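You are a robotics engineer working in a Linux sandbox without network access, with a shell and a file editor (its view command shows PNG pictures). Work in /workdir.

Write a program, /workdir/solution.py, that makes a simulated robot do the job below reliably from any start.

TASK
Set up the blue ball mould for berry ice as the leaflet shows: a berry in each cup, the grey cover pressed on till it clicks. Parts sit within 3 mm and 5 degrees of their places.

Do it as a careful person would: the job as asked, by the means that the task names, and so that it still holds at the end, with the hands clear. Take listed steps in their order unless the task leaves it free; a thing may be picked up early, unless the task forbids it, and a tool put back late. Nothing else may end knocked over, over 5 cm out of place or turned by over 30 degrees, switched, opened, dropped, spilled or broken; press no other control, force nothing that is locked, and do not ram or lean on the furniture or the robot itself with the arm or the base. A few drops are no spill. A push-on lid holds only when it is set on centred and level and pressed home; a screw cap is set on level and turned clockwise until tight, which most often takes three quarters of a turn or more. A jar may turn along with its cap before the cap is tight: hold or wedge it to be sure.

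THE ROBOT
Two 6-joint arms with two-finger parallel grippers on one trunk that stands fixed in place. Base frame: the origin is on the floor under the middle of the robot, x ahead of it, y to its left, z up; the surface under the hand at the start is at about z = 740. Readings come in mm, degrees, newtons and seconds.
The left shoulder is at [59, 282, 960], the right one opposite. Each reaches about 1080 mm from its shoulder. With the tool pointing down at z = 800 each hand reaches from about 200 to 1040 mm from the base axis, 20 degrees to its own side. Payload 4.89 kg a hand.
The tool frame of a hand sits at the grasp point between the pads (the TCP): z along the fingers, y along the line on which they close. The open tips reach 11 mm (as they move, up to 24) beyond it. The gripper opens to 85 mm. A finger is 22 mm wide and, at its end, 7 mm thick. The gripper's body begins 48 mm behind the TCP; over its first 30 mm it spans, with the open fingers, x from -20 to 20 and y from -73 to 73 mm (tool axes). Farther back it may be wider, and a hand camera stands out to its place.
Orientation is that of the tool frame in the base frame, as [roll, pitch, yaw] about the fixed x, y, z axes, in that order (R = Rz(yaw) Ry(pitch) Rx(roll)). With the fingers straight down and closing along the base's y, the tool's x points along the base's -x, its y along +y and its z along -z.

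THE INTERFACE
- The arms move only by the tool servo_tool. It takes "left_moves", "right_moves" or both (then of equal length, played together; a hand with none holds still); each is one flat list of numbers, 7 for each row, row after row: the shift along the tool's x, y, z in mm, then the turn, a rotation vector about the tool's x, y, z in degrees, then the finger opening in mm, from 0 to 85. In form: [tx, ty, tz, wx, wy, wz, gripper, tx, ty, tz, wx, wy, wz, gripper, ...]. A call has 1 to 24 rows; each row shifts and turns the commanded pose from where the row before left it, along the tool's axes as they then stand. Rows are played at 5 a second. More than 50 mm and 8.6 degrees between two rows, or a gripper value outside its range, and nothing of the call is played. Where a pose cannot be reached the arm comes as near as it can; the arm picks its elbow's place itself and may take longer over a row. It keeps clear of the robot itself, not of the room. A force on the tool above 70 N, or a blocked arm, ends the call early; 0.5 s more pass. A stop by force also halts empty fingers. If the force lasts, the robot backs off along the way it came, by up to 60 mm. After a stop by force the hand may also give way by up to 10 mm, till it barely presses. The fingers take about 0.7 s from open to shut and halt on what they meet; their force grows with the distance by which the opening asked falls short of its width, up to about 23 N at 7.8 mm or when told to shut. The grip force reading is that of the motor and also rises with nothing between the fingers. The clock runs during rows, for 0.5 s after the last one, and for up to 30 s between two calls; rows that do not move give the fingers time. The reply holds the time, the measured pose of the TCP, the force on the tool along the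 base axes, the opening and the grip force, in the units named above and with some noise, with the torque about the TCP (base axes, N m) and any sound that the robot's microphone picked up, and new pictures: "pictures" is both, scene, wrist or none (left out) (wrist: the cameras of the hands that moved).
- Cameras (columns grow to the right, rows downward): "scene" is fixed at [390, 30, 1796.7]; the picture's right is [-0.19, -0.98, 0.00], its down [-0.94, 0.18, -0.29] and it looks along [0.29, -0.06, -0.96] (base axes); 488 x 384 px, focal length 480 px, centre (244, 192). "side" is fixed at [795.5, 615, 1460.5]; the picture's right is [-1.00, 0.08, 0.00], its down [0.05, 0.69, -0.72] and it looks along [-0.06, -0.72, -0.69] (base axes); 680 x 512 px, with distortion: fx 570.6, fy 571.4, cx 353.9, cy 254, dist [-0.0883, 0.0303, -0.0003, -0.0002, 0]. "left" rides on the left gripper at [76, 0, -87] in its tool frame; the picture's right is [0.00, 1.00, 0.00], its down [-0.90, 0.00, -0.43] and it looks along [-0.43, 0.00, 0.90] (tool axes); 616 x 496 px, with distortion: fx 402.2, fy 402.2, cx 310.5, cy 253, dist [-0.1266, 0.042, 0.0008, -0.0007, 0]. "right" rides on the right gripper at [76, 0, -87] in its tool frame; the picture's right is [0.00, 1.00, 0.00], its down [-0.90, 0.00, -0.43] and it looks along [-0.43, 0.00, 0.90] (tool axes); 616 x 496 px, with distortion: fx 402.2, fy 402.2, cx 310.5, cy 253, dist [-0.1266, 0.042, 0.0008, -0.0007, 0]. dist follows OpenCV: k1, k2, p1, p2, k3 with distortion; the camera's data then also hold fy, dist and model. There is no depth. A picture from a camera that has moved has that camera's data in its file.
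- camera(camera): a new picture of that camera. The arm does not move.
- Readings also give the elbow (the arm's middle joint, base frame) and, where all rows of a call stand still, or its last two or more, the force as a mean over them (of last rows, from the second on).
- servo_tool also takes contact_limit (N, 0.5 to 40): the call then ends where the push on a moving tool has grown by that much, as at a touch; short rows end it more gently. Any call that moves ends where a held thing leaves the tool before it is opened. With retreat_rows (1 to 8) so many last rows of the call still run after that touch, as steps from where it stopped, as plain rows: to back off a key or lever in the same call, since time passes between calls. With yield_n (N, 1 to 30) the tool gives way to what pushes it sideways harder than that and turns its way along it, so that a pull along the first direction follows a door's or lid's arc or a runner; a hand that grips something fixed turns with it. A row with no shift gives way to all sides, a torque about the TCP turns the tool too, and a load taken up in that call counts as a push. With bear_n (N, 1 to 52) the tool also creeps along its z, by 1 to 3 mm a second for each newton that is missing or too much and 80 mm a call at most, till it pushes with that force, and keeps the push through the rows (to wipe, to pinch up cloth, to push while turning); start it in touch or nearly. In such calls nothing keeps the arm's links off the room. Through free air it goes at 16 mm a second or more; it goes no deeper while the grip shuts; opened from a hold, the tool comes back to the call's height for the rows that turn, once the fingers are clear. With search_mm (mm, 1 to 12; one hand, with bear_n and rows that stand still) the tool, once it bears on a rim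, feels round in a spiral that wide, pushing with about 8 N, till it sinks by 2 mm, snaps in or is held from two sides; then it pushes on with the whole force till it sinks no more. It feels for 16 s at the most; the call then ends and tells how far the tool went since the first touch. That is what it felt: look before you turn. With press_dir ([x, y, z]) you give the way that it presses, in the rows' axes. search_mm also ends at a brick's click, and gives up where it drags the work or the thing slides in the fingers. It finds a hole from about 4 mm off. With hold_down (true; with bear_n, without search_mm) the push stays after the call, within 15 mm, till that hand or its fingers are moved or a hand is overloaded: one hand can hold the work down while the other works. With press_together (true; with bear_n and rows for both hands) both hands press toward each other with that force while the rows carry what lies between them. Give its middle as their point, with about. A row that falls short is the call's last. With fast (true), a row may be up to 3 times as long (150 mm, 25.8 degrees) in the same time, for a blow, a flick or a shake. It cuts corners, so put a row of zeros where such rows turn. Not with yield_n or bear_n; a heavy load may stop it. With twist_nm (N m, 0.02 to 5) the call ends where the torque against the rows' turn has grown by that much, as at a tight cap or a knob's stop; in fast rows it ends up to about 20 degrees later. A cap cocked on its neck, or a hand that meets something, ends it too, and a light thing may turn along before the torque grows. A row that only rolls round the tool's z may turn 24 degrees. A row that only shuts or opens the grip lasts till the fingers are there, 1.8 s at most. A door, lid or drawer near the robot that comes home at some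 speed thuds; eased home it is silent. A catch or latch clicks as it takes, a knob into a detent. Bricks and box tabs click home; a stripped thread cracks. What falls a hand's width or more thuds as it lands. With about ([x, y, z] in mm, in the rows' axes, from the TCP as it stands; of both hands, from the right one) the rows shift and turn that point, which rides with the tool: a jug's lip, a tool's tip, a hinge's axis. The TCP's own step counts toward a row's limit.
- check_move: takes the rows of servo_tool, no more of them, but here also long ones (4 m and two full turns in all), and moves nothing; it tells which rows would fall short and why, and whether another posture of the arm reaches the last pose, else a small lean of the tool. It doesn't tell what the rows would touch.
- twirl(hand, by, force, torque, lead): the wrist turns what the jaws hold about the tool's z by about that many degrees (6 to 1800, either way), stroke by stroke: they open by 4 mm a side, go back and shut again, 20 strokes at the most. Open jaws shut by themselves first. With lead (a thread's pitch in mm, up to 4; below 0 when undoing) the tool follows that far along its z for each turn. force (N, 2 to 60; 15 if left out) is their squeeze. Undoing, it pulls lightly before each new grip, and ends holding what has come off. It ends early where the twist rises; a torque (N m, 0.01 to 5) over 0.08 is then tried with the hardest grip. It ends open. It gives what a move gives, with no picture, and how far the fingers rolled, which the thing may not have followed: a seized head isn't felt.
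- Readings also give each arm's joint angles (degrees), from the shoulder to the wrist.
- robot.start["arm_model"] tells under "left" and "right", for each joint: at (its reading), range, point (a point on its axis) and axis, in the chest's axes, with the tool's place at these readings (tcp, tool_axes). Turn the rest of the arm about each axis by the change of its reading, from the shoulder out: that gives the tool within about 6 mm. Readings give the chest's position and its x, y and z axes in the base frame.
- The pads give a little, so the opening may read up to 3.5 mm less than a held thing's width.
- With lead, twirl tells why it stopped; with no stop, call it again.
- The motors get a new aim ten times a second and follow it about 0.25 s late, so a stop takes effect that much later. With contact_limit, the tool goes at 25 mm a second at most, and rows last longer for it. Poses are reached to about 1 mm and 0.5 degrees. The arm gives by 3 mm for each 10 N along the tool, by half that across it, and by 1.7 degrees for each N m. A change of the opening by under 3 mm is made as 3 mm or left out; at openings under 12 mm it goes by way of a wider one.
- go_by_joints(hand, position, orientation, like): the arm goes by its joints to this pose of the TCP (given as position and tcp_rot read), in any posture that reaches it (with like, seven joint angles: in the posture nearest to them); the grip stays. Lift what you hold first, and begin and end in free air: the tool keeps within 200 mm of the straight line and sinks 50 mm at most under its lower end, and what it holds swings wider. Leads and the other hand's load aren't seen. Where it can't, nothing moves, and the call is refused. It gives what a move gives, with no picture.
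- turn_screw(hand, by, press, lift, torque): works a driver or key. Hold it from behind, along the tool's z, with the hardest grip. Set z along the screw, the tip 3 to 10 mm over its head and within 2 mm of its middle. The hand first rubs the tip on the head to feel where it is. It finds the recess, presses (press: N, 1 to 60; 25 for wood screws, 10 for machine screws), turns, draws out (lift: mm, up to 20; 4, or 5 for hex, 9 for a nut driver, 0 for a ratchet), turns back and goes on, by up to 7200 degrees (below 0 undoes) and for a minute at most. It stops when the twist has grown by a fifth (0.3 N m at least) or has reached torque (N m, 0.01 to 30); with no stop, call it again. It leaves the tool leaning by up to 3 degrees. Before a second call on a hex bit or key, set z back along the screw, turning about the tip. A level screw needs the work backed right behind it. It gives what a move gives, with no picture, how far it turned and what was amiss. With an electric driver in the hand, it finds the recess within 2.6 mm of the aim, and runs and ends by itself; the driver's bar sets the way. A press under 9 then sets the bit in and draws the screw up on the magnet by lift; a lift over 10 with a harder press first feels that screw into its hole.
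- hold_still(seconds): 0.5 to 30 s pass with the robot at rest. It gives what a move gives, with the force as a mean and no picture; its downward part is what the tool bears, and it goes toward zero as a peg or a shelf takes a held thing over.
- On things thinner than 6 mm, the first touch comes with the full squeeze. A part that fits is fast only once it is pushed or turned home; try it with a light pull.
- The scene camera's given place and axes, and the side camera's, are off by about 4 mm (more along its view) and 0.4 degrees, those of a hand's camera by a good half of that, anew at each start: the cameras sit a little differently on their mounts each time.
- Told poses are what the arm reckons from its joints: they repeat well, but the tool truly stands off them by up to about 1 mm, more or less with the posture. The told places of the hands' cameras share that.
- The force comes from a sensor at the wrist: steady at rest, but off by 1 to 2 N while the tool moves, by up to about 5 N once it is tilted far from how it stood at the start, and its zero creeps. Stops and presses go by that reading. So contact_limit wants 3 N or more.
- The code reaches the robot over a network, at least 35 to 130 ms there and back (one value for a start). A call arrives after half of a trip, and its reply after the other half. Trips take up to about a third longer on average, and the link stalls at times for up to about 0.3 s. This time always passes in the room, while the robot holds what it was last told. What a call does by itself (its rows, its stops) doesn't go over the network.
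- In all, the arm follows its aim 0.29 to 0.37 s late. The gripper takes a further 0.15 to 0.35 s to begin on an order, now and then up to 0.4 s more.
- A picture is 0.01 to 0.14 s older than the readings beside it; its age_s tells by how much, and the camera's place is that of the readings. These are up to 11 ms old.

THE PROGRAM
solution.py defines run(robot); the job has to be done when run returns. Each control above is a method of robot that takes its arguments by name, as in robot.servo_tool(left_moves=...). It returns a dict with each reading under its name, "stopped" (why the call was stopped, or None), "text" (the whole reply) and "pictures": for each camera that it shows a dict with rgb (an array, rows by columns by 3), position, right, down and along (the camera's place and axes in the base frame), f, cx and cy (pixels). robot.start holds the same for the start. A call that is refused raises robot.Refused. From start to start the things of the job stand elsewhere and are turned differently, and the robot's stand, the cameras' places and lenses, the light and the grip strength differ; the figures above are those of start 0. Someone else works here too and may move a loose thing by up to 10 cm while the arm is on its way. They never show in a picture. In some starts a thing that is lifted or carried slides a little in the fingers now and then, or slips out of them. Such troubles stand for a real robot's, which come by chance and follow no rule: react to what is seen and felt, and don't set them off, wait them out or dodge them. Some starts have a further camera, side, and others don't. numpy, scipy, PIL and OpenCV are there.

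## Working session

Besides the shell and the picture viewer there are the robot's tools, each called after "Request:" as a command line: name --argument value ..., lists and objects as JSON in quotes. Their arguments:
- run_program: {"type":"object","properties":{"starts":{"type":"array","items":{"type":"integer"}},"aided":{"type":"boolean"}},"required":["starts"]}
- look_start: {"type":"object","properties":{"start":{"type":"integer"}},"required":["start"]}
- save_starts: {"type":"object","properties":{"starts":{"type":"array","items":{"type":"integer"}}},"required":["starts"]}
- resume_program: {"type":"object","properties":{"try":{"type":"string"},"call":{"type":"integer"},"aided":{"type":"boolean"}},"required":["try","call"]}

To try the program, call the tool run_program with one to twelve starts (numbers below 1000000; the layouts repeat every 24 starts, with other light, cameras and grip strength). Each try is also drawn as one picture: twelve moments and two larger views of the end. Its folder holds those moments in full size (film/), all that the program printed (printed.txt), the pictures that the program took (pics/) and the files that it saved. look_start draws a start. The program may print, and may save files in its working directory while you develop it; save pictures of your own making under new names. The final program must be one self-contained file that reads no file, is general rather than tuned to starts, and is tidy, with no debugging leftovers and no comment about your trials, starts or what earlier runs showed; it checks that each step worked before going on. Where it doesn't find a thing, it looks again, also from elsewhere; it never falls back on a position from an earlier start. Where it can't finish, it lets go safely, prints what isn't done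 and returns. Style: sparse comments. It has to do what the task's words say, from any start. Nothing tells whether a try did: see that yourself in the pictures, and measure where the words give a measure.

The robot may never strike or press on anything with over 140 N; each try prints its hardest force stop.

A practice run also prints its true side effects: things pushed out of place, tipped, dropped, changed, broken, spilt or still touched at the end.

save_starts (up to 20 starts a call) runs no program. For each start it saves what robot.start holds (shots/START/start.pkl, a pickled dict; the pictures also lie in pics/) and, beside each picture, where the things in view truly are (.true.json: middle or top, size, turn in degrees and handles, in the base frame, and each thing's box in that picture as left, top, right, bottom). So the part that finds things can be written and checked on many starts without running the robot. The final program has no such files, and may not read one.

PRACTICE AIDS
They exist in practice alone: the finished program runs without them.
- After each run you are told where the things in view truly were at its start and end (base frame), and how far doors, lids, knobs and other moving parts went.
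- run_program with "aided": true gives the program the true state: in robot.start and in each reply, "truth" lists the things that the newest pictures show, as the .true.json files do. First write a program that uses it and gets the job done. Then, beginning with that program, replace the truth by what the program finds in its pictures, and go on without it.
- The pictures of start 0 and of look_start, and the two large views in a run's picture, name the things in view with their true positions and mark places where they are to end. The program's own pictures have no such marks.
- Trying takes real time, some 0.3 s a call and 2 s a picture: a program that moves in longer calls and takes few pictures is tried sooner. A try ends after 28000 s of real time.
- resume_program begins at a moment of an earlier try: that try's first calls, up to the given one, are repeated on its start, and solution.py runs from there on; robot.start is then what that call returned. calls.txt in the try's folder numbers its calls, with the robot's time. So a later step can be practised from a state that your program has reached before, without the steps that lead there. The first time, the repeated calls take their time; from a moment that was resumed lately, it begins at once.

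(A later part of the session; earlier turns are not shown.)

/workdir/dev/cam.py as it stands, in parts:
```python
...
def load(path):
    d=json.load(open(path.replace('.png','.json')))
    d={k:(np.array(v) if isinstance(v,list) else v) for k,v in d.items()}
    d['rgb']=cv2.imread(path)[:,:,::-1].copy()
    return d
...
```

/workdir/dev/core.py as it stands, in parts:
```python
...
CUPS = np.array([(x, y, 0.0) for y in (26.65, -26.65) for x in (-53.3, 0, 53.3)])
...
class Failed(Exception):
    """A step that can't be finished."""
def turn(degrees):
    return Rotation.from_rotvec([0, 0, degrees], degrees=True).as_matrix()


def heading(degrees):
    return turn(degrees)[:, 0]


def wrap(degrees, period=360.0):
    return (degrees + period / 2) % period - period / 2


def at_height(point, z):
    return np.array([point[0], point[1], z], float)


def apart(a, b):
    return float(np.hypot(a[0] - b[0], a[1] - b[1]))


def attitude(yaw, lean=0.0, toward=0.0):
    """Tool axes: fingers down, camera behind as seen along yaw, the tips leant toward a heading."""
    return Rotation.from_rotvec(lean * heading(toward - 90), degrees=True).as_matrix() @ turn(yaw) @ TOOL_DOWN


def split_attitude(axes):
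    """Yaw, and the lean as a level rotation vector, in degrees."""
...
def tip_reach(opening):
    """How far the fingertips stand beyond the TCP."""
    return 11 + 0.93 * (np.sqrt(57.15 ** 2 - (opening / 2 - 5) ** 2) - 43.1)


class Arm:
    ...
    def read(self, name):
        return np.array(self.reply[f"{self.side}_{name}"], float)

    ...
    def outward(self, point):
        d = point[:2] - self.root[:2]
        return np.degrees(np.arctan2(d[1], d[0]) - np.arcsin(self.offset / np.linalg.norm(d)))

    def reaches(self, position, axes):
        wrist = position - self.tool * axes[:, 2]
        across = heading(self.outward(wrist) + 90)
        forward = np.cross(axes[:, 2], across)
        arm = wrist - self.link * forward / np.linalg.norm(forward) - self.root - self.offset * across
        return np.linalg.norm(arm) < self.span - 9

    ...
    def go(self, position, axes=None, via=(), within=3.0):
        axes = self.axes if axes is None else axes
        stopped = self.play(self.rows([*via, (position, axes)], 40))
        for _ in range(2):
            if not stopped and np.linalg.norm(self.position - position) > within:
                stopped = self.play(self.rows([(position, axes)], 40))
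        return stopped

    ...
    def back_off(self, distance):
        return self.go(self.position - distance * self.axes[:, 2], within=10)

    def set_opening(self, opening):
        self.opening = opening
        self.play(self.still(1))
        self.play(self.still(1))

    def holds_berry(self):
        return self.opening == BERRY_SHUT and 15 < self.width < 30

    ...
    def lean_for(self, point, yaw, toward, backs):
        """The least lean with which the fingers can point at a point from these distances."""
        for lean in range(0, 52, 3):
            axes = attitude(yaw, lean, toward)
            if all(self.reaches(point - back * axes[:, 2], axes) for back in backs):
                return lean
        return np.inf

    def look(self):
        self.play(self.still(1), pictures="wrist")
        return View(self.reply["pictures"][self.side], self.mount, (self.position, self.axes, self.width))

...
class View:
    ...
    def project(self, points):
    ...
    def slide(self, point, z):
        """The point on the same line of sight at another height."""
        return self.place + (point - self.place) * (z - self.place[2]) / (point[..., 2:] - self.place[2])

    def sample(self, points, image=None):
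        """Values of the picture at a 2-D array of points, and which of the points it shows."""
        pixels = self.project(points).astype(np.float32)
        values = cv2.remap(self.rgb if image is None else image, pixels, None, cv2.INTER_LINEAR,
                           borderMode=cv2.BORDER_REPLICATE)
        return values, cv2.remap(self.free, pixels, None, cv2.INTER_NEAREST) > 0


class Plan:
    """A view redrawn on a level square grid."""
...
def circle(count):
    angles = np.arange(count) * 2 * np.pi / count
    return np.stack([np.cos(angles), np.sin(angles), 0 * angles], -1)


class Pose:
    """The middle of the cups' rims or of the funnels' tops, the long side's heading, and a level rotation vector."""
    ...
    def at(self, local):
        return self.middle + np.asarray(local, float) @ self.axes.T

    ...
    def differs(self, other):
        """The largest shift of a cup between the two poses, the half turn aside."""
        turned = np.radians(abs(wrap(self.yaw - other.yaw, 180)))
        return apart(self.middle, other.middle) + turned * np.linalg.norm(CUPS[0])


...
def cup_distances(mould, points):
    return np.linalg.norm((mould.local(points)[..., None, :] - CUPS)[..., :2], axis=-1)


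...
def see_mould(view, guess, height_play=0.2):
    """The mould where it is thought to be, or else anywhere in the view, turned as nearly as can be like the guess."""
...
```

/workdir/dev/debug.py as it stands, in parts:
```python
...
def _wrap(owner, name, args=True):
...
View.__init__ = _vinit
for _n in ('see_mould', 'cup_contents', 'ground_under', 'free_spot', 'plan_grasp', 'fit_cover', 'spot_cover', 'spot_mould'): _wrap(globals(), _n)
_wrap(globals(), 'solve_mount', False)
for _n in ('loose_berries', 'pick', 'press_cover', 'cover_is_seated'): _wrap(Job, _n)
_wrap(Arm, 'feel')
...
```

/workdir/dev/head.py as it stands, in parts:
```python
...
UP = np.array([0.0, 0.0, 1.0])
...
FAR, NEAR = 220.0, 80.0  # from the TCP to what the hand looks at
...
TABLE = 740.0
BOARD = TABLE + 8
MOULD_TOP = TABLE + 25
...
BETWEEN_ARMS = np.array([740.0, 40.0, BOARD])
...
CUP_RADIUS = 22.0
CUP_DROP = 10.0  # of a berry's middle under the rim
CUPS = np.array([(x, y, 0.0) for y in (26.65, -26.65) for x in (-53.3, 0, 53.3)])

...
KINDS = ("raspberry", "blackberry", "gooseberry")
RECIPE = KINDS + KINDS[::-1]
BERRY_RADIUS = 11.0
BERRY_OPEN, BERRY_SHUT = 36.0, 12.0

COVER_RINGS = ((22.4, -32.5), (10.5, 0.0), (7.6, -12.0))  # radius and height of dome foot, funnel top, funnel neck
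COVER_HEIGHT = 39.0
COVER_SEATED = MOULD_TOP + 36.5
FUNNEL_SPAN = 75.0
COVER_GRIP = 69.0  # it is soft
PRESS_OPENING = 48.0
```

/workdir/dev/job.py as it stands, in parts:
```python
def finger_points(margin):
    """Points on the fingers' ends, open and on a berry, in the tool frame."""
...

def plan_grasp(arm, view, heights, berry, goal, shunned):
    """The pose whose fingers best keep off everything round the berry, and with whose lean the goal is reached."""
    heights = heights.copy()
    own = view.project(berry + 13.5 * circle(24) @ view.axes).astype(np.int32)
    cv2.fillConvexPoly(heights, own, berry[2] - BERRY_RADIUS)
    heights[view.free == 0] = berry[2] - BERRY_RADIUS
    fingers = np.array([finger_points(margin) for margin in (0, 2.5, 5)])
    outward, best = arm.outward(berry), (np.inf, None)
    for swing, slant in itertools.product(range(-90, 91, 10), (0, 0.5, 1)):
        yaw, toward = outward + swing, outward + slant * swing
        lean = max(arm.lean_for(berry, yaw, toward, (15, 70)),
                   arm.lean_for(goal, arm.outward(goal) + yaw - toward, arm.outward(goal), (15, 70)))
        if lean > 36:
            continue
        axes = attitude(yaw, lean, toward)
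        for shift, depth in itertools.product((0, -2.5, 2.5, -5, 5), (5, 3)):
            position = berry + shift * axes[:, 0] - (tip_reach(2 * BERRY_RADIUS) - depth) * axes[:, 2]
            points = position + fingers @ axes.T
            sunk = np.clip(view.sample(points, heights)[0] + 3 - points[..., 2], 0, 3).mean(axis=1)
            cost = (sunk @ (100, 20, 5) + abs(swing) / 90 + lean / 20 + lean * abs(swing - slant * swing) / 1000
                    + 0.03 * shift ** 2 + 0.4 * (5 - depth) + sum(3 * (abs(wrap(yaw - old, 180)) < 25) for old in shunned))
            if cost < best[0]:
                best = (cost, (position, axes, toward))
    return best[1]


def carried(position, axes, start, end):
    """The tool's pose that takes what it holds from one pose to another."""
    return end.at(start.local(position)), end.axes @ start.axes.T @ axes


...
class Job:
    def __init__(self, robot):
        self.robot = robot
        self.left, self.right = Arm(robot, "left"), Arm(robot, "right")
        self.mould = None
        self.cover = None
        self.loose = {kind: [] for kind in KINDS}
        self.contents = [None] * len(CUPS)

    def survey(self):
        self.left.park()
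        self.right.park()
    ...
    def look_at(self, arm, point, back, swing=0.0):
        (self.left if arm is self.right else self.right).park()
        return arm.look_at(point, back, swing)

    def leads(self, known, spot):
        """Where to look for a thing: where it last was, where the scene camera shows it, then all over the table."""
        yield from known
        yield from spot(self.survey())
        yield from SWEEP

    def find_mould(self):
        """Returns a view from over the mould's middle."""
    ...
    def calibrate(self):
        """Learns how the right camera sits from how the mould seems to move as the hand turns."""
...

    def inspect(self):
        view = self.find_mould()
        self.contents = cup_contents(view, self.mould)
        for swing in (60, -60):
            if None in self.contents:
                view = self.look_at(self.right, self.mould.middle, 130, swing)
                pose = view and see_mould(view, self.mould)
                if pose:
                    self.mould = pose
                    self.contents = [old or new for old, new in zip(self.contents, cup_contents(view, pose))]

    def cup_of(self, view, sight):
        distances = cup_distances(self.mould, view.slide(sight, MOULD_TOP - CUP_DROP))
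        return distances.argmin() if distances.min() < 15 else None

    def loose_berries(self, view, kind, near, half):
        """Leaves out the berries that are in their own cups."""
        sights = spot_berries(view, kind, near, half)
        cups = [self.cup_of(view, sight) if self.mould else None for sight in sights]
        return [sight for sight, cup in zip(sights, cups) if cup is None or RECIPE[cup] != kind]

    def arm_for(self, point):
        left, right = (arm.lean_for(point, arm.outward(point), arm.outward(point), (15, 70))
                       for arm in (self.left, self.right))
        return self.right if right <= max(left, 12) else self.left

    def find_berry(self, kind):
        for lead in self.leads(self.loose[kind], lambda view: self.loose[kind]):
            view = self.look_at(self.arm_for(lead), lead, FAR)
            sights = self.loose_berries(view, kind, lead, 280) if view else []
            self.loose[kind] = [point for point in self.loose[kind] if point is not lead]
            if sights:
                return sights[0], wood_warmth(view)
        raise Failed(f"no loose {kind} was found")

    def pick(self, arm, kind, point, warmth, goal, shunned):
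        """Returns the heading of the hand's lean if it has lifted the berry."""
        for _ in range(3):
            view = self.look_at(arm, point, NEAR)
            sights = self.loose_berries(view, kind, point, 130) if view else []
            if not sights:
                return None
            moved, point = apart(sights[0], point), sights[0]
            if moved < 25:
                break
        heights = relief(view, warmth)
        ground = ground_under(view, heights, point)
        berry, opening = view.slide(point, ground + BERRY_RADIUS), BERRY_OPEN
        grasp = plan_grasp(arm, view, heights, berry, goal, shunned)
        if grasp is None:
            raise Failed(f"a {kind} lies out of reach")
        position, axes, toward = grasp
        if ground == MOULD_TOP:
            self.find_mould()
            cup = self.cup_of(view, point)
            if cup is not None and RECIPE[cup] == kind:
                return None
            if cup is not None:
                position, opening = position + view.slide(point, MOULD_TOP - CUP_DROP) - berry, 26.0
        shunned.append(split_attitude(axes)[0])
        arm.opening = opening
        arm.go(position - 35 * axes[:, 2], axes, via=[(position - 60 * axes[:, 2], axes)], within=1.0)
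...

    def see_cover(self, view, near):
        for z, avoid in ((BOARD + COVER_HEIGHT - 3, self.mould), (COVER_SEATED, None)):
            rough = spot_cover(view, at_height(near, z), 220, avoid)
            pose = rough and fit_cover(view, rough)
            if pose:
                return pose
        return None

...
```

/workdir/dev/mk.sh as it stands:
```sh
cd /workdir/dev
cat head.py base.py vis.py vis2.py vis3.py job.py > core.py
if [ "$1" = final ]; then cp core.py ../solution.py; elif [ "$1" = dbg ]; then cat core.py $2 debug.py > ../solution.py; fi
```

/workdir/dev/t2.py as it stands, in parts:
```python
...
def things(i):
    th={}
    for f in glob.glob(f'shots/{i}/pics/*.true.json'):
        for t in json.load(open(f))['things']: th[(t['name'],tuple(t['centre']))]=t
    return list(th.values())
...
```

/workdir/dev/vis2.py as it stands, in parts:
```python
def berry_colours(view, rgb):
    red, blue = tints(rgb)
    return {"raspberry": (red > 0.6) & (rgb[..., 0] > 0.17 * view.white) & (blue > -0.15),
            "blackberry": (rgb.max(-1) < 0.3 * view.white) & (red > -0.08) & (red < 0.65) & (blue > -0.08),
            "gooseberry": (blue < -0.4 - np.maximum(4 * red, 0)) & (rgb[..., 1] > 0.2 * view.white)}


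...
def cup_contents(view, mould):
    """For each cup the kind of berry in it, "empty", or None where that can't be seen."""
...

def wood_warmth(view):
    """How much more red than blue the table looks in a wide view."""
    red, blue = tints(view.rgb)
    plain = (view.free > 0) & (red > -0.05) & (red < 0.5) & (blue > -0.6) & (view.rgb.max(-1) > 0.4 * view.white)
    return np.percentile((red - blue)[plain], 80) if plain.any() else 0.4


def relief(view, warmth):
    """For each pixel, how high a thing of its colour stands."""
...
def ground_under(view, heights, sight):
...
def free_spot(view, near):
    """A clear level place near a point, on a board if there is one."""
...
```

Request:
run_program --starts '[1,6]' --aided true

```text
start 1: the program ran to its end; ended at 991 s after 794 calls; force stops 0; side effects: none; picture: runs/016_start1/film.png
truly, at the start (base frame, mm): blue ball mould middle [852.0, -236.0, 753.0], turned -107.0 degrees; frozen raspberry middle [742.0, -66.0, 759.0], turned -76.0 degrees; frozen raspberry middle [915.0, 84.0, 759.0], turned -47.0 degrees; frozen blackberry middle [818.0, 116.0, 758.0], turned -71.0 degrees; frozen blackberry middle [733.0, 74.0, 758.0], turned -120.0 degrees; frozen gooseberry middle [902.0, 32.0, 760.0], turned 34.0 degrees; frozen gooseberry middle [780.0, 47.0, 760.0], turned -99.0 degrees; grey dome cover middle [839.0, -545.0, 767.0], turned -91.0 degrees; white berry board middle [815.0, 18.0, 745.0], turned -95.0 degrees
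truly, at the end (base frame, mm): blue ball mould middle [852.0, -236.0, 753.0], turned -107.0 degrees; frozen raspberry middle [742.0, -66.0, 759.0], turned -76.0 degrees; frozen raspberry middle [915.0, 84.0, 759.0], turned -47.0 degrees; frozen blackberry middle [818.0, 116.0, 758.0], turned -71.0 degrees; frozen blackberry middle [626.0, -190.0, 750.0], turned 23.0 degrees; frozen gooseberry middle [902.0, 32.0, 760.0], turned 34.0 degrees; frozen gooseberry middle [780.0, 47.0, 760.0], turned -99.0 degrees; grey dome cover middle [839.0, -545.0, 767.0], turned -91.0 degrees; white berry board middle [815.0, 18.0, 745.0], turned -95.0 degrees; green cover board middle [839.0, -545.0, 745.0], turned -91.0 degrees
calls 794 t 991.4 events []

start 6: the program ran to its end; ended at 923 s after 789 calls; force stops 0; side effects: none; picture: runs/016_start6/film.png
truly, at the start (base frame, mm): blue ball mould middle [726.0, -204.0, 753.0], turned 103.0 degrees; frozen raspberry middle [661.0, 168.0, 751.0], turned -15.0 degrees; frozen raspberry middle [864.0, 38.0, 759.0], turned 75.0 degrees; frozen blackberry middle [640.0, 4.0, 750.0], turned -9.0 degrees; frozen blackberry middle [844.0, 180.0, 752.0], turned 176.0 degrees; frozen gooseberry middle [751.0, 153.0, 760.0], turned 38.0 degrees; frozen gooseberry middle [788.0, 22.0, 760.0], turned -22.0 degrees; grey dome cover middle [765.0, -466.0, 767.0], turned -115.0 degrees; green cover board middle [783.0, -465.0, 745.0], turned -93.0 degrees; white berry board middle [789.0, 53.0, 745.0], turned -94.0 degrees
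truly, at the end (base frame, mm): blue ball mould middle [726.0, -204.0, 753.0], turned 103.0 degrees; frozen raspberry middle [661.0, 168.0, 751.0], turned -15.0 degrees; frozen raspberry middle [864.0, 38.0, 759.0], turned 75.0 degrees; frozen blackberry middle [598.0, -196.0, 750.0], turned 25.0 degrees; frozen blackberry middle [844.0, 180.0, 752.0], turned 176.0 degrees; frozen gooseberry middle [751.0, 153.0, 760.0], turned 38.0 degrees; frozen gooseberry middle [788.0, 22.0, 760.0], turned -22.0 degrees; grey dome cover middle [765.0, -466.0, 767.0], turned -115.0 degrees; white berry board middle [789.0, 53.0, 745.0], turned -94.0 degrees; green cover board middle [783.0, -465.0, 745.0], turned -93.0 degrees
calls 789 t 922.9 events []
```

```bash
cd /workdir; cat runs/016_start1/res.txt runs/016_start6/res.txt | sort -s -k1,3 | sed 's/e \[[^]]*\]//' | cut -c1-80
```

```text
L 1 9 w 24.5 24.5  yawerr 8 tilt 99>99 x -0.1 y 4.2 r 4.2
L 1 9 w 24.5 24.5  yawerr 8 tilt 99>99 x 0.3 y -2.7 r 2.7
L 1 9 w 24.5 24.5  yawerr 5 tilt 99>99 x -26.9 y -1.8 r 26.9
L 1 9 w 24.5 24.5  yawerr -20 tilt 83>99 x -0.5 y 0.9 r 1.0
L 1 9 w 24.5 24.5  yawerr 25 tilt 99>99 x 1.2 y -2.8 r 3.0
L 1 9 w 24.5 24.5  yawerr -19 tilt 83>83 x 2.9 y 3.2 r 4.3
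L 1 9 w 24.5 24.5  yawerr 24 tilt 99>99 x 0.1 y 4.3 r 4.3
L 1 9 w 24.5 24.5  yawerr -1 tilt 99>99 x -26.8 y -2.8 r 26.9
L 1 9 w 24.6 24.6  yawerr -8 tilt 99>99 x -4.6 y -3.9 r 6.0
L 1 9 w 24.6 24.6  yawerr -26 tilt 99>99 x 0.8 y -2.5 r 2.6
L 1 9 w 25.0 25.0  yawerr -14 tilt 83>99 x 12.7 y -2.6 r 13.0
L 1 9 w 24.2 24.2  yawerr -1 tilt 99>99 x 1.0 y 2.1 r 2.3
L 1 9 w 24.6 24.6  yawerr 27 tilt 99>99 x 0.8 y -3.2 r 3.3
L 1 9 w 25.0 25.0  yawerr 10 tilt 99>99 x 0.5 y 3.4 r 3.4
L 1 9 w 24.6 24.6  yawerr 24 tilt 99>83 x -1.7 y -0.1 r 1.7
L 1 9 w 24.2 24.2  yawerr 5 tilt 99>99 x 0.9 y 4.3 r 4.4
L 3 11 w 24.8 24.8  yawerr 2 tilt 99>99 x -0.5 y -2.8 r 2.8
L 3 11 w 24.8 24.8  yawerr -9 tilt 82>99 x 24.3 y 9.7 r 26.2
L 3 11 w 24.8 24.8  yawerr 8 tilt 99>99 x 1.3 y -2.7 r 3.0
L 3 11 w 24.5 24.5  yawerr 27 tilt 99>99 x -1.6 y -1.7 r 2.3
L 3 11 w 24.8 24.8  yawerr 24 tilt 99>83 x -1.0 y 1.0 r 1.4
L 3 11 w 24.5 24.5  yawerr 25 tilt 99>99 x -1.4 y -2.2 r 2.6
L 3 11 w 24.8 24.8  yawerr 29 tilt 99>99 x -1.7 y 4.9 r 5.2
L 3 11 w 24.5 24.5  yawerr 7 tilt 99>99 x 37.7 y 15.9 r 40.9
L 3 11 w 25.0 25.0  yawerr 1 tilt 99>99 x 0.3 y 4.6 r 4.6
L 3 11 w 25.0 25.0  yawerr -28 tilt 99>99 x 26.5 y -7.8 r 27.7
L 3 11 w 25.4 25.0  yawerr -30 tilt 99>99 x -30.7 y -14.6 r 34.0
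L 3 11 w 25.0 25.0  yawerr -10 tilt 99>99 x 6.9 y -2.2 r 7.2
L 3 11 w 25.0 25.0  yawerr 3 tilt 99>99 x -26.6 y -8.3 r 27.8
L 3 11 w 24.6 24.6  yawerr 7 tilt 99>99 x 0.6 y 4.1 r 4.1
L 3 11 w 24.6 24.6  yawerr 5 tilt 99>82 x 1.5 y 0.2 r 1.5
L 3 11 w 25.0 25.0  yawerr -21 tilt 83>82 x -25.5 y -3.2 r 25.7
L 4 2 w 24.8 24.8  yawerr 2 tilt 99>99 x 0.9 y 2.4 r 2.6
L 4 2 w 25.4 25.4  yawerr 4 tilt 99>99 x 0.2 y 2.3 r 2.3
N 0 4 w 19.6 19.6  yawerr 3 tilt 99>99 x 0.2 y -2.3 r 2.4
N 0 4 w 19.9 19.9  yawerr 32 tilt 99>99 x 0.2 y 1.2 r 1.2
N 0 4 w 19.9 19.9  yawerr 4 tilt 99>99 x 1.1 y 1.4 r 1.8
N 0 4 w 19.6 19.6  yawerr 24 tilt 99>99 x -0.9 y 0.5 r 1.0
N 0 4 w 19.6 19.6  yawerr -13 tilt 83>83 x -0.0 y 0.2 r 0.2
N 0 4 w 19.6 19.6  yawerr 26 tilt 99>99 x 0.4 y 0.5 r 0.6
N 0 4 w 19.9 19.9  yawerr 29 tilt 99>83 x -3.9 y 0.8 r 4.0
N 0 4 w 19.9 19.9  yawerr 3 tilt 99>99 x 1.5 y -0.6 r 1.6
N 0 4 w 19.9 19.9  yawerr 2 tilt 99>99 x 0.2 y -2.9 r 2.9
N 0 4 w 19.5 19.5  yawerr 27 tilt 99>99 x 0.3 y 2.2 r 2.2
N 0 4 w 20.3 20.3  yawerr -34 tilt 99>99 x 0.6 y -0.3 r 0.6
N 0 4 w 19.9 19.9  yawerr -2 tilt 99>99 x 0.7 y -0.6 r 0.9
N 0 4 w 19.9 19.9  yawerr 25 tilt 99>83 x 3.5 y -0.6 r 3.6
N 0 4 w 19.5 19.5  yawerr 10 tilt 99>99 x 1.0 y -0.4 r 1.1
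N 0 4 w 19.5 19.5  yawerr -3 tilt 82>82 x 0.7 y -0.1 r 0.7
N 0 4 w 19.9 19.9  yawerr -12 tilt 82>82 x 0.7 y -0.2 r 0.7
N 1 5 w 20.3 20.3  yawerr 2 tilt 99>99 x 0.0 y 0.7 r 0.7
N 1 5 w 20.6 20.6  yawerr 13 tilt 99>82 x 4.7 y -0.5 r 4.8
N 1 5 w 20.6 20.6  yawerr 6 tilt 99>99 x -0.6 y 0.9 r 1.1
N 1 5 w 20.6 20.6  yawerr 27 tilt 99>99 x 0.3 y 0.8 r 0.9
N 1 5 w 20.3 20.3  yawerr 29 tilt 99>99 x -1.1 y 1.7 r 2.0
N 1 5 w 19.9 19.9  yawerr 27 tilt 99>99 x 1.7 y 0.4 r 1.8
N 1 5 w 20.6 20.6  yawerr -8 tilt 83>99 x -2.9 y -1.8 r 3.4
N 1 5 w 20.6 20.6  yawerr 27 tilt 99>99 x 0.4 y -1.9 r 1.9
N 1 5 w 20.7 20.7  yawerr 3 tilt 99>99 x -0.3 y 0.2 r 0.4
N 1 5 w 20.3 20.3  yawerr -31 tilt 99>99 x 0.3 y 0.3 r 0.5
N 1 5 w 20.3 20.3  yawerr -32 tilt 99>99 x -0.1 y -0.0 r 0.1
N 1 5 w 19.9 19.9  yawerr -4 tilt 99>99 x 1.5 y 1.0 r 1.8
N 1 5 w 20.3 20.3  yawerr -1 tilt 99>99 x 3.0 y 2.6 r 4.0
N 1 5 w 20.3 20.3  yawerr 25 tilt 99>99 x 0.7 y -2.9 r 3.0
N 1 5 w 19.9 19.9  yawerr 11 tilt 99>99 x 0.2 y 0.3 r 0.4
N 1 5 w 20.7 20.7  yawerr -21 tilt 83>83 x 0.1 y -0.0 r 0.1
N 3 7 w 20.6 20.6  yawerr 4 tilt 99>99 x 1.7 y 2.1 r 2.7
N 3 7 w 20.6 20.6  yawerr 31 tilt 99>99 x -0.9 y 2.8 r 2.9
N 3 7 w 20.6 20.6  yawerr 4 tilt 99>99 x -2.0 y 0.3 r 2.0
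N 3 7 w 20.6 20.6  yawerr 23 tilt 99>83 x 2.4 y 3.2 r 4.0
N 3 7 w 20.6 20.6  yawerr -17 tilt 83>99 x -2.4 y 0.5 r 2.5
N 3 7 w 20.6 20.6  yawerr 25 tilt 99>83 x 3.7 y 2.6 r 4.5
N 3 7 w 20.6 20.6  yawerr -25 tilt 83>99 x 3.6 y 1.6 r 3.9
N 3 7 w 20.6 20.6  yawerr 6 tilt 99>99 x 1.3 y -0.4 r 1.3
N 3 7 w 20.3 20.3  yawerr -4 tilt 99>99 x 0.6 y 0.7 r 0.9
N 3 7 w 20.7 20.7  yawerr -32 tilt 99>99 x -0.7 y -1.1 r 1.3
N 3 7 w 20.7 20.7  yawerr -26 tilt 99>83 x -5.0 y -3.0 r 5.8
N 3 7 w 19.9 19.9  yawerr -2 tilt 99>99 x 0.7 y 0.1 r 0.7
N 3 7 w 20.3 20.3  yawerr -19 tilt 83>99 x -1.9 y -0.1 r 1.9
N 3 7 w 20.7 20.7  yawerr 7 tilt 99>99 x -1.6 y 2.4 r 2.9
N 3 7 w 20.3 20.3  yawerr -4 tilt 82>99 x -2.6 y -3.6 r 4.5
N 3 7 w 20.7 20.7  yawerr -10 tilt 82>99 x 2.5 y -3.1 r 4.0
```

```bash
cd /workdir && cat > dev/t16.py <<'E'
from t2 import *
import pickle
from core import *
class R: pass
for i in range(24):
    r=R(); r.start=pickle.load(open(f'shots/{i}/start.pkl','rb')); a=Arm(r,'right'); T=things(i)
    T=T if isinstance(T,list) else list(T.values())
    m=[t for t in T if 'mould' in t['name']]; c=[t for t in T if 'dome' in t['name']]
    s=f'{i} '
    if m:
        M=Pose(at_height(m[0]['centre'],755),m[0]['yaw']); s+=f"mould {M.middle[:2]} d {apart(M.middle,a.root):.0f} "+str([a.lean_for(p,a.outward(p),a.outward(p),(15,70)) for p in M.at(CUPS)])
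    if c:
        p=at_height(c[0]['centre'],787); s+=f" cover {p[:2]} d {apart(p,a.root):.0f} {a.lean_for(p,a.outward(p),a.outward(p),(10,70))}"
    s+=' black '+str([(a.lean_for(np.array(t['centre']),a.outward(np.array(t['centre'])),a.outward(np.array(t['centre'])),(15,70)),int(t['centre'][2]),t['tilt']) for t in T if 'blackb' in t['name']])
    print(s)
E
python dev/t16.py 2>&1 | tail -26
```

```text
0 mould [ 724. -139.] d 721 [0, 0, 0, 0, 0, 0] cover [ 792. -439.] d 732 0 black [(0, 758, 83), (0, 758, 99)]
1 mould [ 852. -236.] d 813 [0, 0, 0, 0, 0, 0] cover [ 839. -545.] d 789 0 black [(6, 758, 99), (0, 758, 99)]
2 mould [ 773. -262.] d 730 [0, 0, 0, 0, 0, 0] cover [ 767. -543.] d 718 0 black [(0, 758, 99), (0, 750, 99)]
3 mould [ 862. -260.] d 818 [0, 0, 0, 0, 0, 0] cover [ 863. -576.] d 818 0 black [(12, 750, 99), (0, 758, 99)]
4 mould [ 842. -300.] d 791 [0, 0, 0, 0, 0, 0] cover [ 806. -545.] d 756 0 black [(0, 758, 99), (0, 758, 99)]
5 mould [ 799. -230.] d 763 [0, 0, 0, 0, 0, 0] cover [ 851. -479.] d 793 0 black [(0, 758, 99), (0, 758, 99)]
6 mould [ 726. -204.] d 700 [0, 0, 0, 0, 0, 0] cover [ 765. -466.] d 706 0 black [(0, 750, 99), (18, 752, 142)]
7 mould [882. -92.] d 885 [6, 0, 0, 6, 0, 0] cover [ 811. -395.] d 751 0 black [(24, 758, 99), (6, 758, 99)]
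8 mould [ 747. -133.] d 745 [0, 0, 0, 0, 0, 0] cover [ 766. -393.] d 707 0 black [(30, 750, 82), (0, 758, 99)]
9 mould [ 711. -108.] d 722 [0, 0, 0, 0, 0, 0] cover [ 764. -444.] d 704 0 black [(3, 758, 99), (0, 758, 99)]
10 mould [731. -71.] d 756 [0, 0, 0, 0, 0, 0] cover [ 712. -329.] d 658 0 black [(27, 758, 99), (0, 750, 99)]
11 mould [ 789. -116.] d 790 [0, 0, 0, 0, 0, 0] cover [ 790. -383.] d 731 0 black [(12, 758, 82), (21, 758, 99)]
12 mould [ 879. -118.] d 873 [0, 0, 6, 0, 0, 0] cover [ 811. -366.] d 753 0 black [(inf, 750, 99), (39, 758, 99)]
13 mould [ 857. -115.] d 853 [0, 0, 0, 3, 0, 0] cover [ 816. -422.] d 756 0 black [(36, 758, 99), (0, 750, 99)]
14 mould [ 676. -149.] d 673 [0, 0, 0, 0, 0, 0] cover [ 756. -427.] d 696 0 black [(0, 758, 82), (0, 758, 99)]
15 mould [828. -56.] d 850 [0, 0, 0, 0, 0, 0] cover [ 804. -293.] d 755 0 black [(6, 758, 99), (inf, 758, 99)]
16 mould [ 909. -167.] d 886 [0, 0, 0, 6, 0, 0] cover [ 852. -510.] d 797 0 black [(39, 750, 99), (0, 758, 99)]
17 mould [ 803. -213.] d 771 [0, 0, 0, 0, 0, 0] cover [ 820. -527.] d 767 0 black [(0, 758, 99), (0, 758, 99)]
18 mould [ 743. -217.] d 712 [0, 0, 0, 0, 0, 0] cover [ 743. -501.] d 688 0 black [(0, 758, 99), (0, 750, 99)]
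19 mould [ 699. -166.] d 688 [0, 0, 0, 0, 0, 0] cover [ 736. -395.] d 676 0 black [(0, 758, 99), (9, 758, 99)]
20 mould [ 839. -194.] d 811 [0, 0, 0, 0, 0, 0] cover [ 812. -437.] d 752 0 black [(0, 758, 99), (inf, 758, 82)]
21 mould [ 729. -180.] d 711 [0, 0, 0, 0, 0, 0] cover [ 836. -436.] d 776 0 black [(0, 758, 99), (12, 758, 99)]
22 mould [ 841. -235.] d 803 [0, 0, 0, 0, 0, 0] cover [ 858. -503.] d 802 0 black [(inf, 750, 99), (9, 758, 99)]
23 mould [ 846. -118.] d 842 [0, 0, 0, 0, 0, 0] cover [ 829. -427.] d 769 0 black [(0, 758, 99), (42, 758, 99)]
```

```bash
cd /workdir/dev && cp job.py job_old.py && python - <<'E'
import re
h=open('head.py').read()
h=h.replace('''CUP_DROP = 10.0  # of a berry's middle under the rim
''','''CUP_FLOOR = TABLE + 3.5
CUP_DROP = 10.0  # of a berry's middle under the rim
''')
h=h.replace('''BERRY_RADIUS = 11.0
BERRY_OPEN, BERRY_SHUT = 36.0, 12.0
''','''
BERRY_RADIUS = 11.0
BERRY_MIDDLE = dict(zip(KINDS, (11.0, 10.0, 12.0)))  # over the ground
BERRY_WIDTH = dict(zip(KINDS, (21.0, 20.0, 22.0)))
HIGH_GRIP = dict(zip(KINDS, (2.0, 0.0, 2.0)))  # of the fingertips under the middle, to fit into a cup
BERRY_OPEN, BERRY_SHUT = 36.0, 12.0
CENTRED = 2.2
''')
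open('head.py','w').write(h)
v=open('vis2.py').read()
v=v.replace('''def wood_warmth(view):''','''def berry_offset(view, mould, cup, kind):
    """From the middle of a cup to that of the berry in it."""
    rim = mould.at(CUPS[cup])
    plan = Plan(view, at_height(rim, CUP_FLOOR + BERRY_MIDDLE[kind]), CUP_RADIUS, 0.5)
    red, green, blue = np.moveaxis(cv2.GaussianBlur(plan.rgb, None, 2), -1, 0)
    inside = np.linalg.norm(view.slide(plan.points, MOULD_TOP) - rim, axis=-1) < CUP_RADIUS
    colour = green - blue if kind == "gooseberry" else red - green
    weight = near = np.clip(colour / max(np.percentile(colour[inside], 88), 1), 1e-6, 0.6) * inside
    for _ in range(5):
        middle = np.average(plan.points, axis=(0, 1), weights=near)
        near = weight * (np.linalg.norm(plan.points - middle, axis=-1) < 13)
    return at_height(middle - rim, 0)


def long_axis(view, berry):
    """The heading of a blackberry's length, from its outline."""
    sight = (berry - view.place) / np.linalg.norm(berry - view.place)
    frame = view.axes[:2] - np.outer(view.axes[:2] @ sight, sight)
    frame = np.linalg.qr(frame.T)[0].T
    grid = np.stack(np.meshgrid(*[np.arange(-15, 15.1, 0.3)] * 2), -1)
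    rgb = cv2.GaussianBlur(view.sample(berry + grid @ frame)[0], None, 2)
    reach = np.linalg.norm(grid, axis=-1)
    mask = (berry_colours(view, rgb)["blackberry"] & (reach < 15)) | (reach < 8)
    along = np.linalg.eigh(np.cov(grid[mask].T))[1][:, 1] @ frame
    along -= sight * along[2] / sight[2]
    return np.degrees(np.arctan2(along[1], along[0]))


def wood_warmth(view):''')
open('vis2.py','w').write(v)

j=open('job.py').read()
a=j.index('def plan_grasp'); b=j.index('def carried')
j=j[:a]+'''def tips_at(point, axes, opening):
    """Where the TCP is when the fingertips are either side of a point."""
    return point - tip_reach(opening) * axes[:, 2]


def cup_clearance(opening):
    """How low fingertips can go in the middle of a cup and stay off its wall."""
    return min(MOULD_TOP - 9 + 1.2 * (opening - 22), MOULD_TOP + 1)


def best_grasp(view, heights, berry, grasps, shunned):
    """Of (cost, position, axes) grasps, the one whose fingers best keep off everything round the berry."""
    heights = heights.copy()
    own = view.project(berry + 13.5 * circle(24) @ view.axes).astype(np.int32)
    cv2.fillConvexPoly(heights, own, berry[2] - BERRY_RADIUS)
    heights[view.free == 0] = berry[2] - BERRY_RADIUS
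    fingers = np.array([finger_points(margin) for margin in (0, 2.5, 5)])
    best = (np.inf, None, None)
    for cost, position, axes in grasps:
        points = position + fingers @ axes.T
        sunk = np.clip(view.sample(points, heights)[0] + 3 - points[..., 2], 0, 3).mean(axis=1)
        cost += sunk @ (100, 20, 5) + sum(2 * (abs(wrap(split_attitude(axes)[0] - old, 180)) < 25) for old in shunned)
        best = min(best, (cost, position, axes), key=lambda grasp: grasp[0])
    return best


def cup_grasps(arm, kind, berry, length, lean):
    """Grasps high up and central, a blackberry's across its length: only these set a berry down well in a cup."""
    outward = arm.outward(berry)
    for turned in range(-20, 21, 10) if kind == "blackberry" else range(-90, 91, 10):
        yaw = outward + wrap(length + turned - outward, 180)
        axes = attitude(yaw, lean, yaw)
        position = tips_at(berry + HIGH_GRIP[kind] * axes[:, 2], axes, BERRY_WIDTH[kind])
        if arm.reaches(position, axes) and arm.reaches(position - 45 * axes[:, 2], axes):
            yield abs(turned) / 90, position, axes


def any_grasps(arm, berry):
    outward = arm.outward(berry)
    for swing, slant in itertools.product(range(-90, 91, 10), (0, 0.5, 1)):
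        lean = arm.lean_for(berry, outward + swing, outward + slant * swing, (15, 70))
        if lean <= 36:
            axes = attitude(outward + swing, lean, outward + slant * swing)
            for shift, depth in itertools.product((0, -2.5, 2.5, -5, 5), (4, 2)):
                cost = abs(swing) / 90 + lean / 20 + lean * abs(swing - slant * swing) / 1000 + 0.03 * shift ** 2 - 0.4 * depth
                yield cost, tips_at(berry + axes @ (shift, 0, depth), axes, 2 * BERRY_RADIUS), axes


'''+j[b:]
a=j.index('    def inspect(self):'); b=j.index('    def cup_of(')
j=j[:a]+'''    def inspect(self):
        """Notes what is in each cup, and how far off its middle."""
        view = self.find_mould()
        self.contents = [None] * len(CUPS)
        for swing in (60, -60, None):
            pose = view and see_mould(view, self.mould)
            for cup, found in enumerate(cup_contents(view, pose) if pose else []):
                if self.contents[cup] is None:
                    self.contents[cup] = found
                    self.offsets[cup] = berry_offset(view, pose, cup, found) if found in KINDS else 0
            if None not in self.contents or swing is None:
                return
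            view = self.look_at(self.right, self.mould.middle, 130, swing)

'''+j[b:]
j=j.replace('''        self.contents = [None] * len(CUPS)

    def survey''','''        self.contents = [None] * len(CUPS)
        self.offsets = np.zeros_like(CUPS)

    def survey''')
a=j.index('    def arm_for('); b=j.index('    def see_cover(')
j=j[:a]+'''    def arm_for(self, point):
        left, right = (arm.lean_for(point, arm.outward(point), arm.outward(point), (15, 70))
                       for arm in (self.left, self.right))
        return self.right if right <= max(left, 3) else self.left

    def cup_attitude(self, cup, swing=0.0):
        arm, point = self.right, at_height(self.mould.at(CUPS[cup]), CUP_FLOOR + BERRY_RADIUS)
        outward = arm.outward(point)
        lean = arm.lean_for(point, outward + swing, outward, (15, 65))
        if lean > 30:
            raise Failed("the mould is out of reach")
        return attitude(outward + swing, lean, outward), lean

    def find_berry(self, kind):
        for lead in self.leads(self.loose[kind], lambda view: self.loose[kind]):
            view = self.look_at(self.arm_for(lead), lead, FAR)
            sights = self.loose_berries(view, kind, lead, 280) if view else []
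            self.loose[kind] = [point for point in self.loose[kind] if point is not lead]
            if sights:
                return sights[0], wood_warmth(view)
        raise Failed(f"no loose {kind} was found")

    def close_view(self, arm, kind, point):
        for _ in range(3):
            view = self.look_at(arm, point, NEAR)
            sights = self.loose_berries(view, kind, point, 130) if view else []
            if not sights:
                return None, point
            moved, point = apart(sights[0], point), sights[0]
            if moved < 25:
                break
        return view, point

    def pick(self, arm, position, axes):
        arm.opening = BERRY_OPEN
        arm.go(position - 25 * axes[:, 2], axes, via=[(position - 45 * axes[:, 2], axes)], within=0.7)
        short = arm.feel(position)
        if short < 12:
            if short > 2:
                arm.back_off(1.5)
            arm.set_opening(BERRY_SHUT)
        arm.go(at_height(arm.position - 25 * axes[:, 2], MOULD_TOP + 45), within=10)
        return arm.holds_berry()

    def carry(self, arm, point, axes):
        """Takes the held berry to over a point, low, so that a fall does little."""
        arm.go(tips_at(at_height(point, MOULD_TOP + 23), axes, arm.width), axes, within=1.0)
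        return arm.holds_berry()

    def lay_down(self, arm, kind, spot):
        """Lays the held berry on a free spot, leant as it was picked up if that can be."""
        yaw, lean = split_attitude(arm.axes)
        outward, size = arm.outward(spot), np.linalg.norm(lean)
        swing = wrap(yaw - np.degrees(np.arctan2(lean[1], lean[0])) - 90) if size > 1 else 0
        axes = attitude(outward + swing, max(size, arm.lean_for(spot, outward + swing, outward, (20, 80))), outward)
        if self.carry(arm, spot, axes):
            arm.feel(tips_at(spot + (BERRY_MIDDLE[kind] - 4) * UP, axes, arm.width))
            arm.set_opening(arm.width + 8)
            arm.go(arm.position + 30 * UP - 15 * axes[:, 2], within=10)

    def fetch(self, kind, cup):
        """Gets a berry into the right hand; one that lies far off or awkwardly goes by way of a free spot."""
        shunned = []
        for _ in range(10):
            point, warmth = self.find_berry(kind)
            arm = self.arm_for(point)
            view, point = self.close_view(arm, kind, point)
            if view:
                heights = relief(view, warmth)
                ground = ground_under(view, heights, point)
                berry = view.slide(point, ground + BERRY_MIDDLE[kind])
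                length = long_axis(view, berry) if kind == "blackberry" else arm.outward(berry)
                grasps = cup_grasps(arm, kind, berry, length, self.cup_attitude(cup)[1]) if arm is self.right else []
                cost, position, axes = best_grasp(view, heights, berry, grasps, shunned)
                if cost < 3:
                    shunned.append(split_attitude(axes)[0])
                    if self.pick(arm, position, axes):
                        return
                else:
                    spot = free_spot(self.look_at(arm, BETWEEN_ARMS, FAR), BETWEEN_ARMS)
                    cost, position, axes = best_grasp(view, heights, berry, any_grasps(arm, berry), shunned)
                    if spot is None or position is None:
                        raise Failed(f"a {kind} can't be brought within reach")
                    shunned.append(split_attitude(axes)[0])
                    if self.pick(arm, position, axes):
                        self.lay_down(arm, kind, spot)
                        shunned = []
                point = arm.position + 50 * arm.axes[:, 2]
            self.loose[kind].insert(0, at_height(point, BOARD))
        raise Failed(f"a {kind} couldn't be picked up")

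    def release(self, point, extra=0.0):
        """Lets the berry go as low in its cup as the fingers fit: they would wedge in it and lift the mould."""
        arm = self.right
        axes, width = arm.axes, arm.width
        height = cup_clearance(width + 2 + extra) + 11 * np.linalg.norm(axes[:2, 2])
        arm.feel(tips_at(at_height(point, height), axes, width))
        arm.set_opening(width + 2)
        arm.go(arm.position + 8 * UP, within=10)
        arm.opening = width + 7
        arm.go(arm.position + 30 * UP, via=[(arm.position, axes)] * 4, within=10)

    def put_in_cup(self, cup):
        arm = self.right
        for _ in range(4):
            before = self.mould
            if not self.carry(arm, before.at(CUPS[cup]), self.cup_attitude(cup)[0]):
                break
            self.mould = see_mould(arm.look(), before)
            if self.mould is None:
                self.mould = before
                self.find_mould()
            elif self.mould.differs(before) < 6 and arm.holds_berry():
                rim, axes = self.mould.at(CUPS[cup]), self.cup_attitude(cup)[0]
                arm.go(tips_at(rim + 10 * UP, axes, arm.width), axes, within=0.4)
                self.release(rim)
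                return
        if arm.holds_berry():
            raise Failed("the mould doesn't stay in place")
        self.loose[RECIPE[cup]].insert(0, at_height(arm.position, BOARD))

    def pinch_in_cup(self, cup, swing):
        """Reaches down the cup's wall, narrowing as the wall does, and shuts on the berry."""
        arm, rim, axes = self.right, self.mould.at(CUPS[cup]), self.cup_attitude(cup, swing)[0]
        narrow = BERRY_WIDTH[self.contents[cup]] + 2.5
        arm.opening = narrow + 4
        arm.go(tips_at(rim + 10 * UP, axes, narrow), axes, via=[(tips_at(rim + 30 * UP, axes, narrow), axes)], within=0.4)
        arm.feel(tips_at(at_height(rim, cup_clearance(arm.opening) - 1), axes, narrow))
        arm.set_opening(narrow)
        arm.feel(tips_at(at_height(rim, cup_clearance(arm.opening) - 2), axes, narrow))
        arm.set_opening(BERRY_SHUT)
        arm.go(arm.position + 3 * UP, within=10)
        return arm.holds_berry()

    def centre(self, cup, offset, swing):
        """Takes hold of a berry that lies off its cup's middle and moves it there."""
        arm, rim = self.right, self.mould.at(CUPS[cup])
        if self.pinch_in_cup(cup, swing):
            shift = np.clip(-offset @ arm.axes[:, 0], -5, 5)
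            goal = rim + shift * at_height(arm.axes[:, 0], 0)
            arm.go(tips_at(goal, arm.axes, arm.width), within=0.5)
            self.release(goal, abs(shift))
        else:
            arm.go(arm.position + 30 * UP, within=10)

    def fill(self):
        for _ in range(20):
            self.inspect()
            if tuple(self.contents) == RECIPE:
                return
            empty = [cup for kind in KINDS for cup, found in enumerate(self.contents)
                     if RECIPE[cup] == kind and found == "empty"]
            if not empty:
                break
            self.fetch(RECIPE[empty[0]], empty[0])
            self.put_in_cup(empty[0])
        raise Failed("the cups don't hold what the leaflet shows")

'''+j[b:]
open('job.py','w').write(j)
d=open('debug.py').read()
d=d.replace("'plan_grasp', ","'berry_offset', 'long_axis', ").replace("_wrap(globals(), 'solve_mount', False)","_wrap(globals(), 'solve_mount', False); _wrap(globals(), 'best_grasp', False)").replace("'pick', 'press_cover'","'pick', 'pinch_in_cup', 'press_cover'")
open('debug.py','w').write(d)
E
cat > x6.py <<'E'


def run(robot):
    job = Job(robot); job.calibrate(); a = job.right
    rng = np.random.default_rng(4); out = open('res.txt', 'w')
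    def truth(name, near):
        T = [t for t in a.reply['truth'] if name in t['name']]
        return min(T, key=lambda t: apart(t['centre'], near)) if T else None
    def offset(kind, cup):
        c = job.mould.at(CUPS[cup]); t2 = truth(kind, c); mt = truth('mould', c); M = Pose(at_height(mt['centre'], 765), mt['yaw'])
        return at_height(np.array(t2['centre']) - M.at(CUPS[cup_distances(M, np.array(t2['centre'])).argmin()]), 0), t2['tilt'], mt['centre'][:2]
    P = job.pinch_in_cup; S = []
    def pinch(cup, swing):
        F = a.feel
        def feel(p): r = F(p); S.append(f"z{a.position[2] - tip_reach(a.width):.1f}{'!' if a.reply['stopped'] else ''}"); return r
        a.feel = feel; r = P(cup, swing); del a.feel; S.append(f"w{a.width:.1f}"); return r
    job.pinch_in_cup = pinch
    job.inspect()
    for kind, cup, n in (('blackberry', 1, 10), ('blackberry', 4, 10), ('raspberry', 0, 6), ('gooseberry', 2, 4)):
        job.fetch(kind, cup); w = a.width; job.put_in_cup(cup); job.inspect()
        o, tilt, m = offset(kind, cup); print(kind[:4], 'placed w', w, 'true', o[:2], 'seen', job.offsets[cup][:2], tilt, file=out, flush=True)
        for rep in range(n):
            if job.contents[cup] != kind: break
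            o = job.offsets[cup].copy(); out0 = a.outward(job.mould.at(CUPS[cup]))
            if kind == 'blackberry':
                want = heading(out0) * rng.choice([-1, 1]) * rng.uniform(3, 5) * (np.linalg.norm(o) < 2); swing = 0
            else:
                want = heading(rng.uniform(0, 360)) * rng.uniform(3, 5) * (np.linalg.norm(o) < 2); d = o - want; swing = wrap(np.degrees(np.arctan2(d[1], d[0])) - out0, 180)
            S.clear(); job.centre(cup, o - want, swing); job.inspect(); o1 = job.offsets[cup]; t, tilt, m = offset(kind, cup); R = turn(out0 + swing)
            print(f"  from {(o @ R)[:2]} want {(want @ R)[:2]} got {(o1 @ R)[:2]} true {(t @ R)[:2]} err {apart(o1, want):.1f} t{tilt} {' '.join(S)} {m}", file=out, flush=True)
E
cd .. && sh dev/mk.sh dbg x6.py && python -c "import solution"
```

```text
(no output)
```

Request:
run_program --starts '[1,8]' --aided true

```text
start 1: the program ran to its end; ended at 875 s after 654 calls; force stops 0; side effects: none; picture: runs/017_start1/film.png
truly, at the start (base frame, mm): blue ball mould middle [852.0, -236.0, 753.0], turned -107.0 degrees; frozen raspberry middle [742.0, -66.0, 759.0], turned -76.0 degrees; frozen raspberry middle [915.0, 84.0, 759.0], turned -47.0 degrees; frozen blackberry middle [818.0, 116.0, 758.0], turned -71.0 degrees; frozen blackberry middle [733.0, 74.0, 758.0], turned -120.0 degrees; frozen gooseberry middle [902.0, 32.0, 760.0], turned 34.0 degrees; frozen gooseberry middle [780.0, 47.0, 760.0], turned -99.0 degrees; grey dome cover middle [839.0, -545.0, 767.0], turned -91.0 degrees; white berry board middle [815.0, 18.0, 745.0], turned -95.0 degrees
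truly, at the end (base frame, mm): blue ball mould middle [848.0, -219.0, 753.0], turned -105.0 degrees; frozen raspberry middle [809.0, -263.0, 755.0], turned -82.0 degrees; frozen raspberry middle [915.0, 84.0, 759.0], turned -47.0 degrees; frozen blackberry middle [873.0, -225.0, 753.0], turned -87.0 degrees; frozen blackberry middle [821.0, -209.0, 753.0], turned -80.0 degrees; frozen gooseberry middle [902.0, 32.0, 760.0], turned 34.0 degrees; frozen gooseberry middle [835.0, -162.0, 756.0], turned -110.0 degrees; grey dome cover middle [839.0, -545.0, 767.0], turned -91.0 degrees; berry ice leaflet middle [1070.0, -281.0, 873.0], turned -91.0 degrees; white berry board middle [815.0, 18.0, 745.0], turned -95.0 degrees; green cover board middle [839.0, -545.0, 745.0], turned -91.0 degrees
calls 654 t 875.1 events ['66:STOP stopped in row 1 (right hand): the held thing left the tool; the ', '173:STOP stopped in row 1 (right hand): the held thing left the tool; the ', '208:STOP stopped in row 1 (right hand): the held thing left the tool; the ', '301:STOP stopped in row 1 (right hand): the held thing left the tool; the ', '502:STOP stopped in row 1 (right hand): the held thing left the tool; the ', '533:STOP stopped in row 1 (right hand): the held thing left the tool; the ']

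start 8: the program ran to its end; ended at 843 s after 647 calls; force stops 0; side effects: none; picture: runs/017_start8/film.png
truly, at the start (base frame, mm): blue ball mould middle [747.0, -133.0, 753.0], turned 160.0 degrees; frozen raspberry middle [762.0, 30.0, 759.0], turned -71.0 degrees; frozen raspberry middle [771.0, 182.0, 759.0], turned 137.0 degrees; frozen blackberry middle [903.0, 160.0, 750.0], turned -47.0 degrees; frozen blackberry middle [695.0, 16.0, 758.0], turned 48.0 degrees; frozen gooseberry middle [731.0, 72.0, 760.0], turned 89.0 degrees; frozen gooseberry middle [929.0, 66.0, 752.0], turned 16.0 degrees; grey dome cover middle [766.0, -393.0, 767.0], turned -119.0 degrees; white berry board middle [784.0, 120.0, 745.0], turned -86.0 degrees
truly, at the end (base frame, mm): blue ball mould middle [756.0, -151.0, 753.0], turned 160.0 degrees; frozen raspberry middle [714.0, -113.0, 755.0], turned -76.0 degrees; frozen raspberry middle [771.0, 182.0, 759.0], turned 137.0 degrees; frozen blackberry middle [747.0, -175.0, 753.0], turned -88.0 degrees; frozen blackberry middle [765.0, -123.0, 753.0], turned 108.0 degrees; frozen gooseberry middle [815.0, -146.0, 756.0], turned 78.0 degrees; frozen gooseberry middle [929.0, 66.0, 752.0], turned 16.0 degrees; grey dome cover middle [766.0, -393.0, 767.0], turned -119.0 degrees; green cover board middle [765.0, -393.0, 745.0], turned -119.0 degrees; berry ice leaflet middle [1049.0, -270.0, 873.0], turned -85.0 degrees; white berry board middle [783.0, 120.0, 745.0], turned -86.0 degrees
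calls 647 t 842.7 events ['48:STOP stopped in row 1 (right hand): the held thing left the tool; the ', '134:STOP stopped in row 1 (right hand): the held thing left the tool; the ', '203:STOP stopped in row 1 (right hand): the held thing left the tool; the ', '526:STOP stopped in row 1 (right hand): the held thing left the tool; the ']
```

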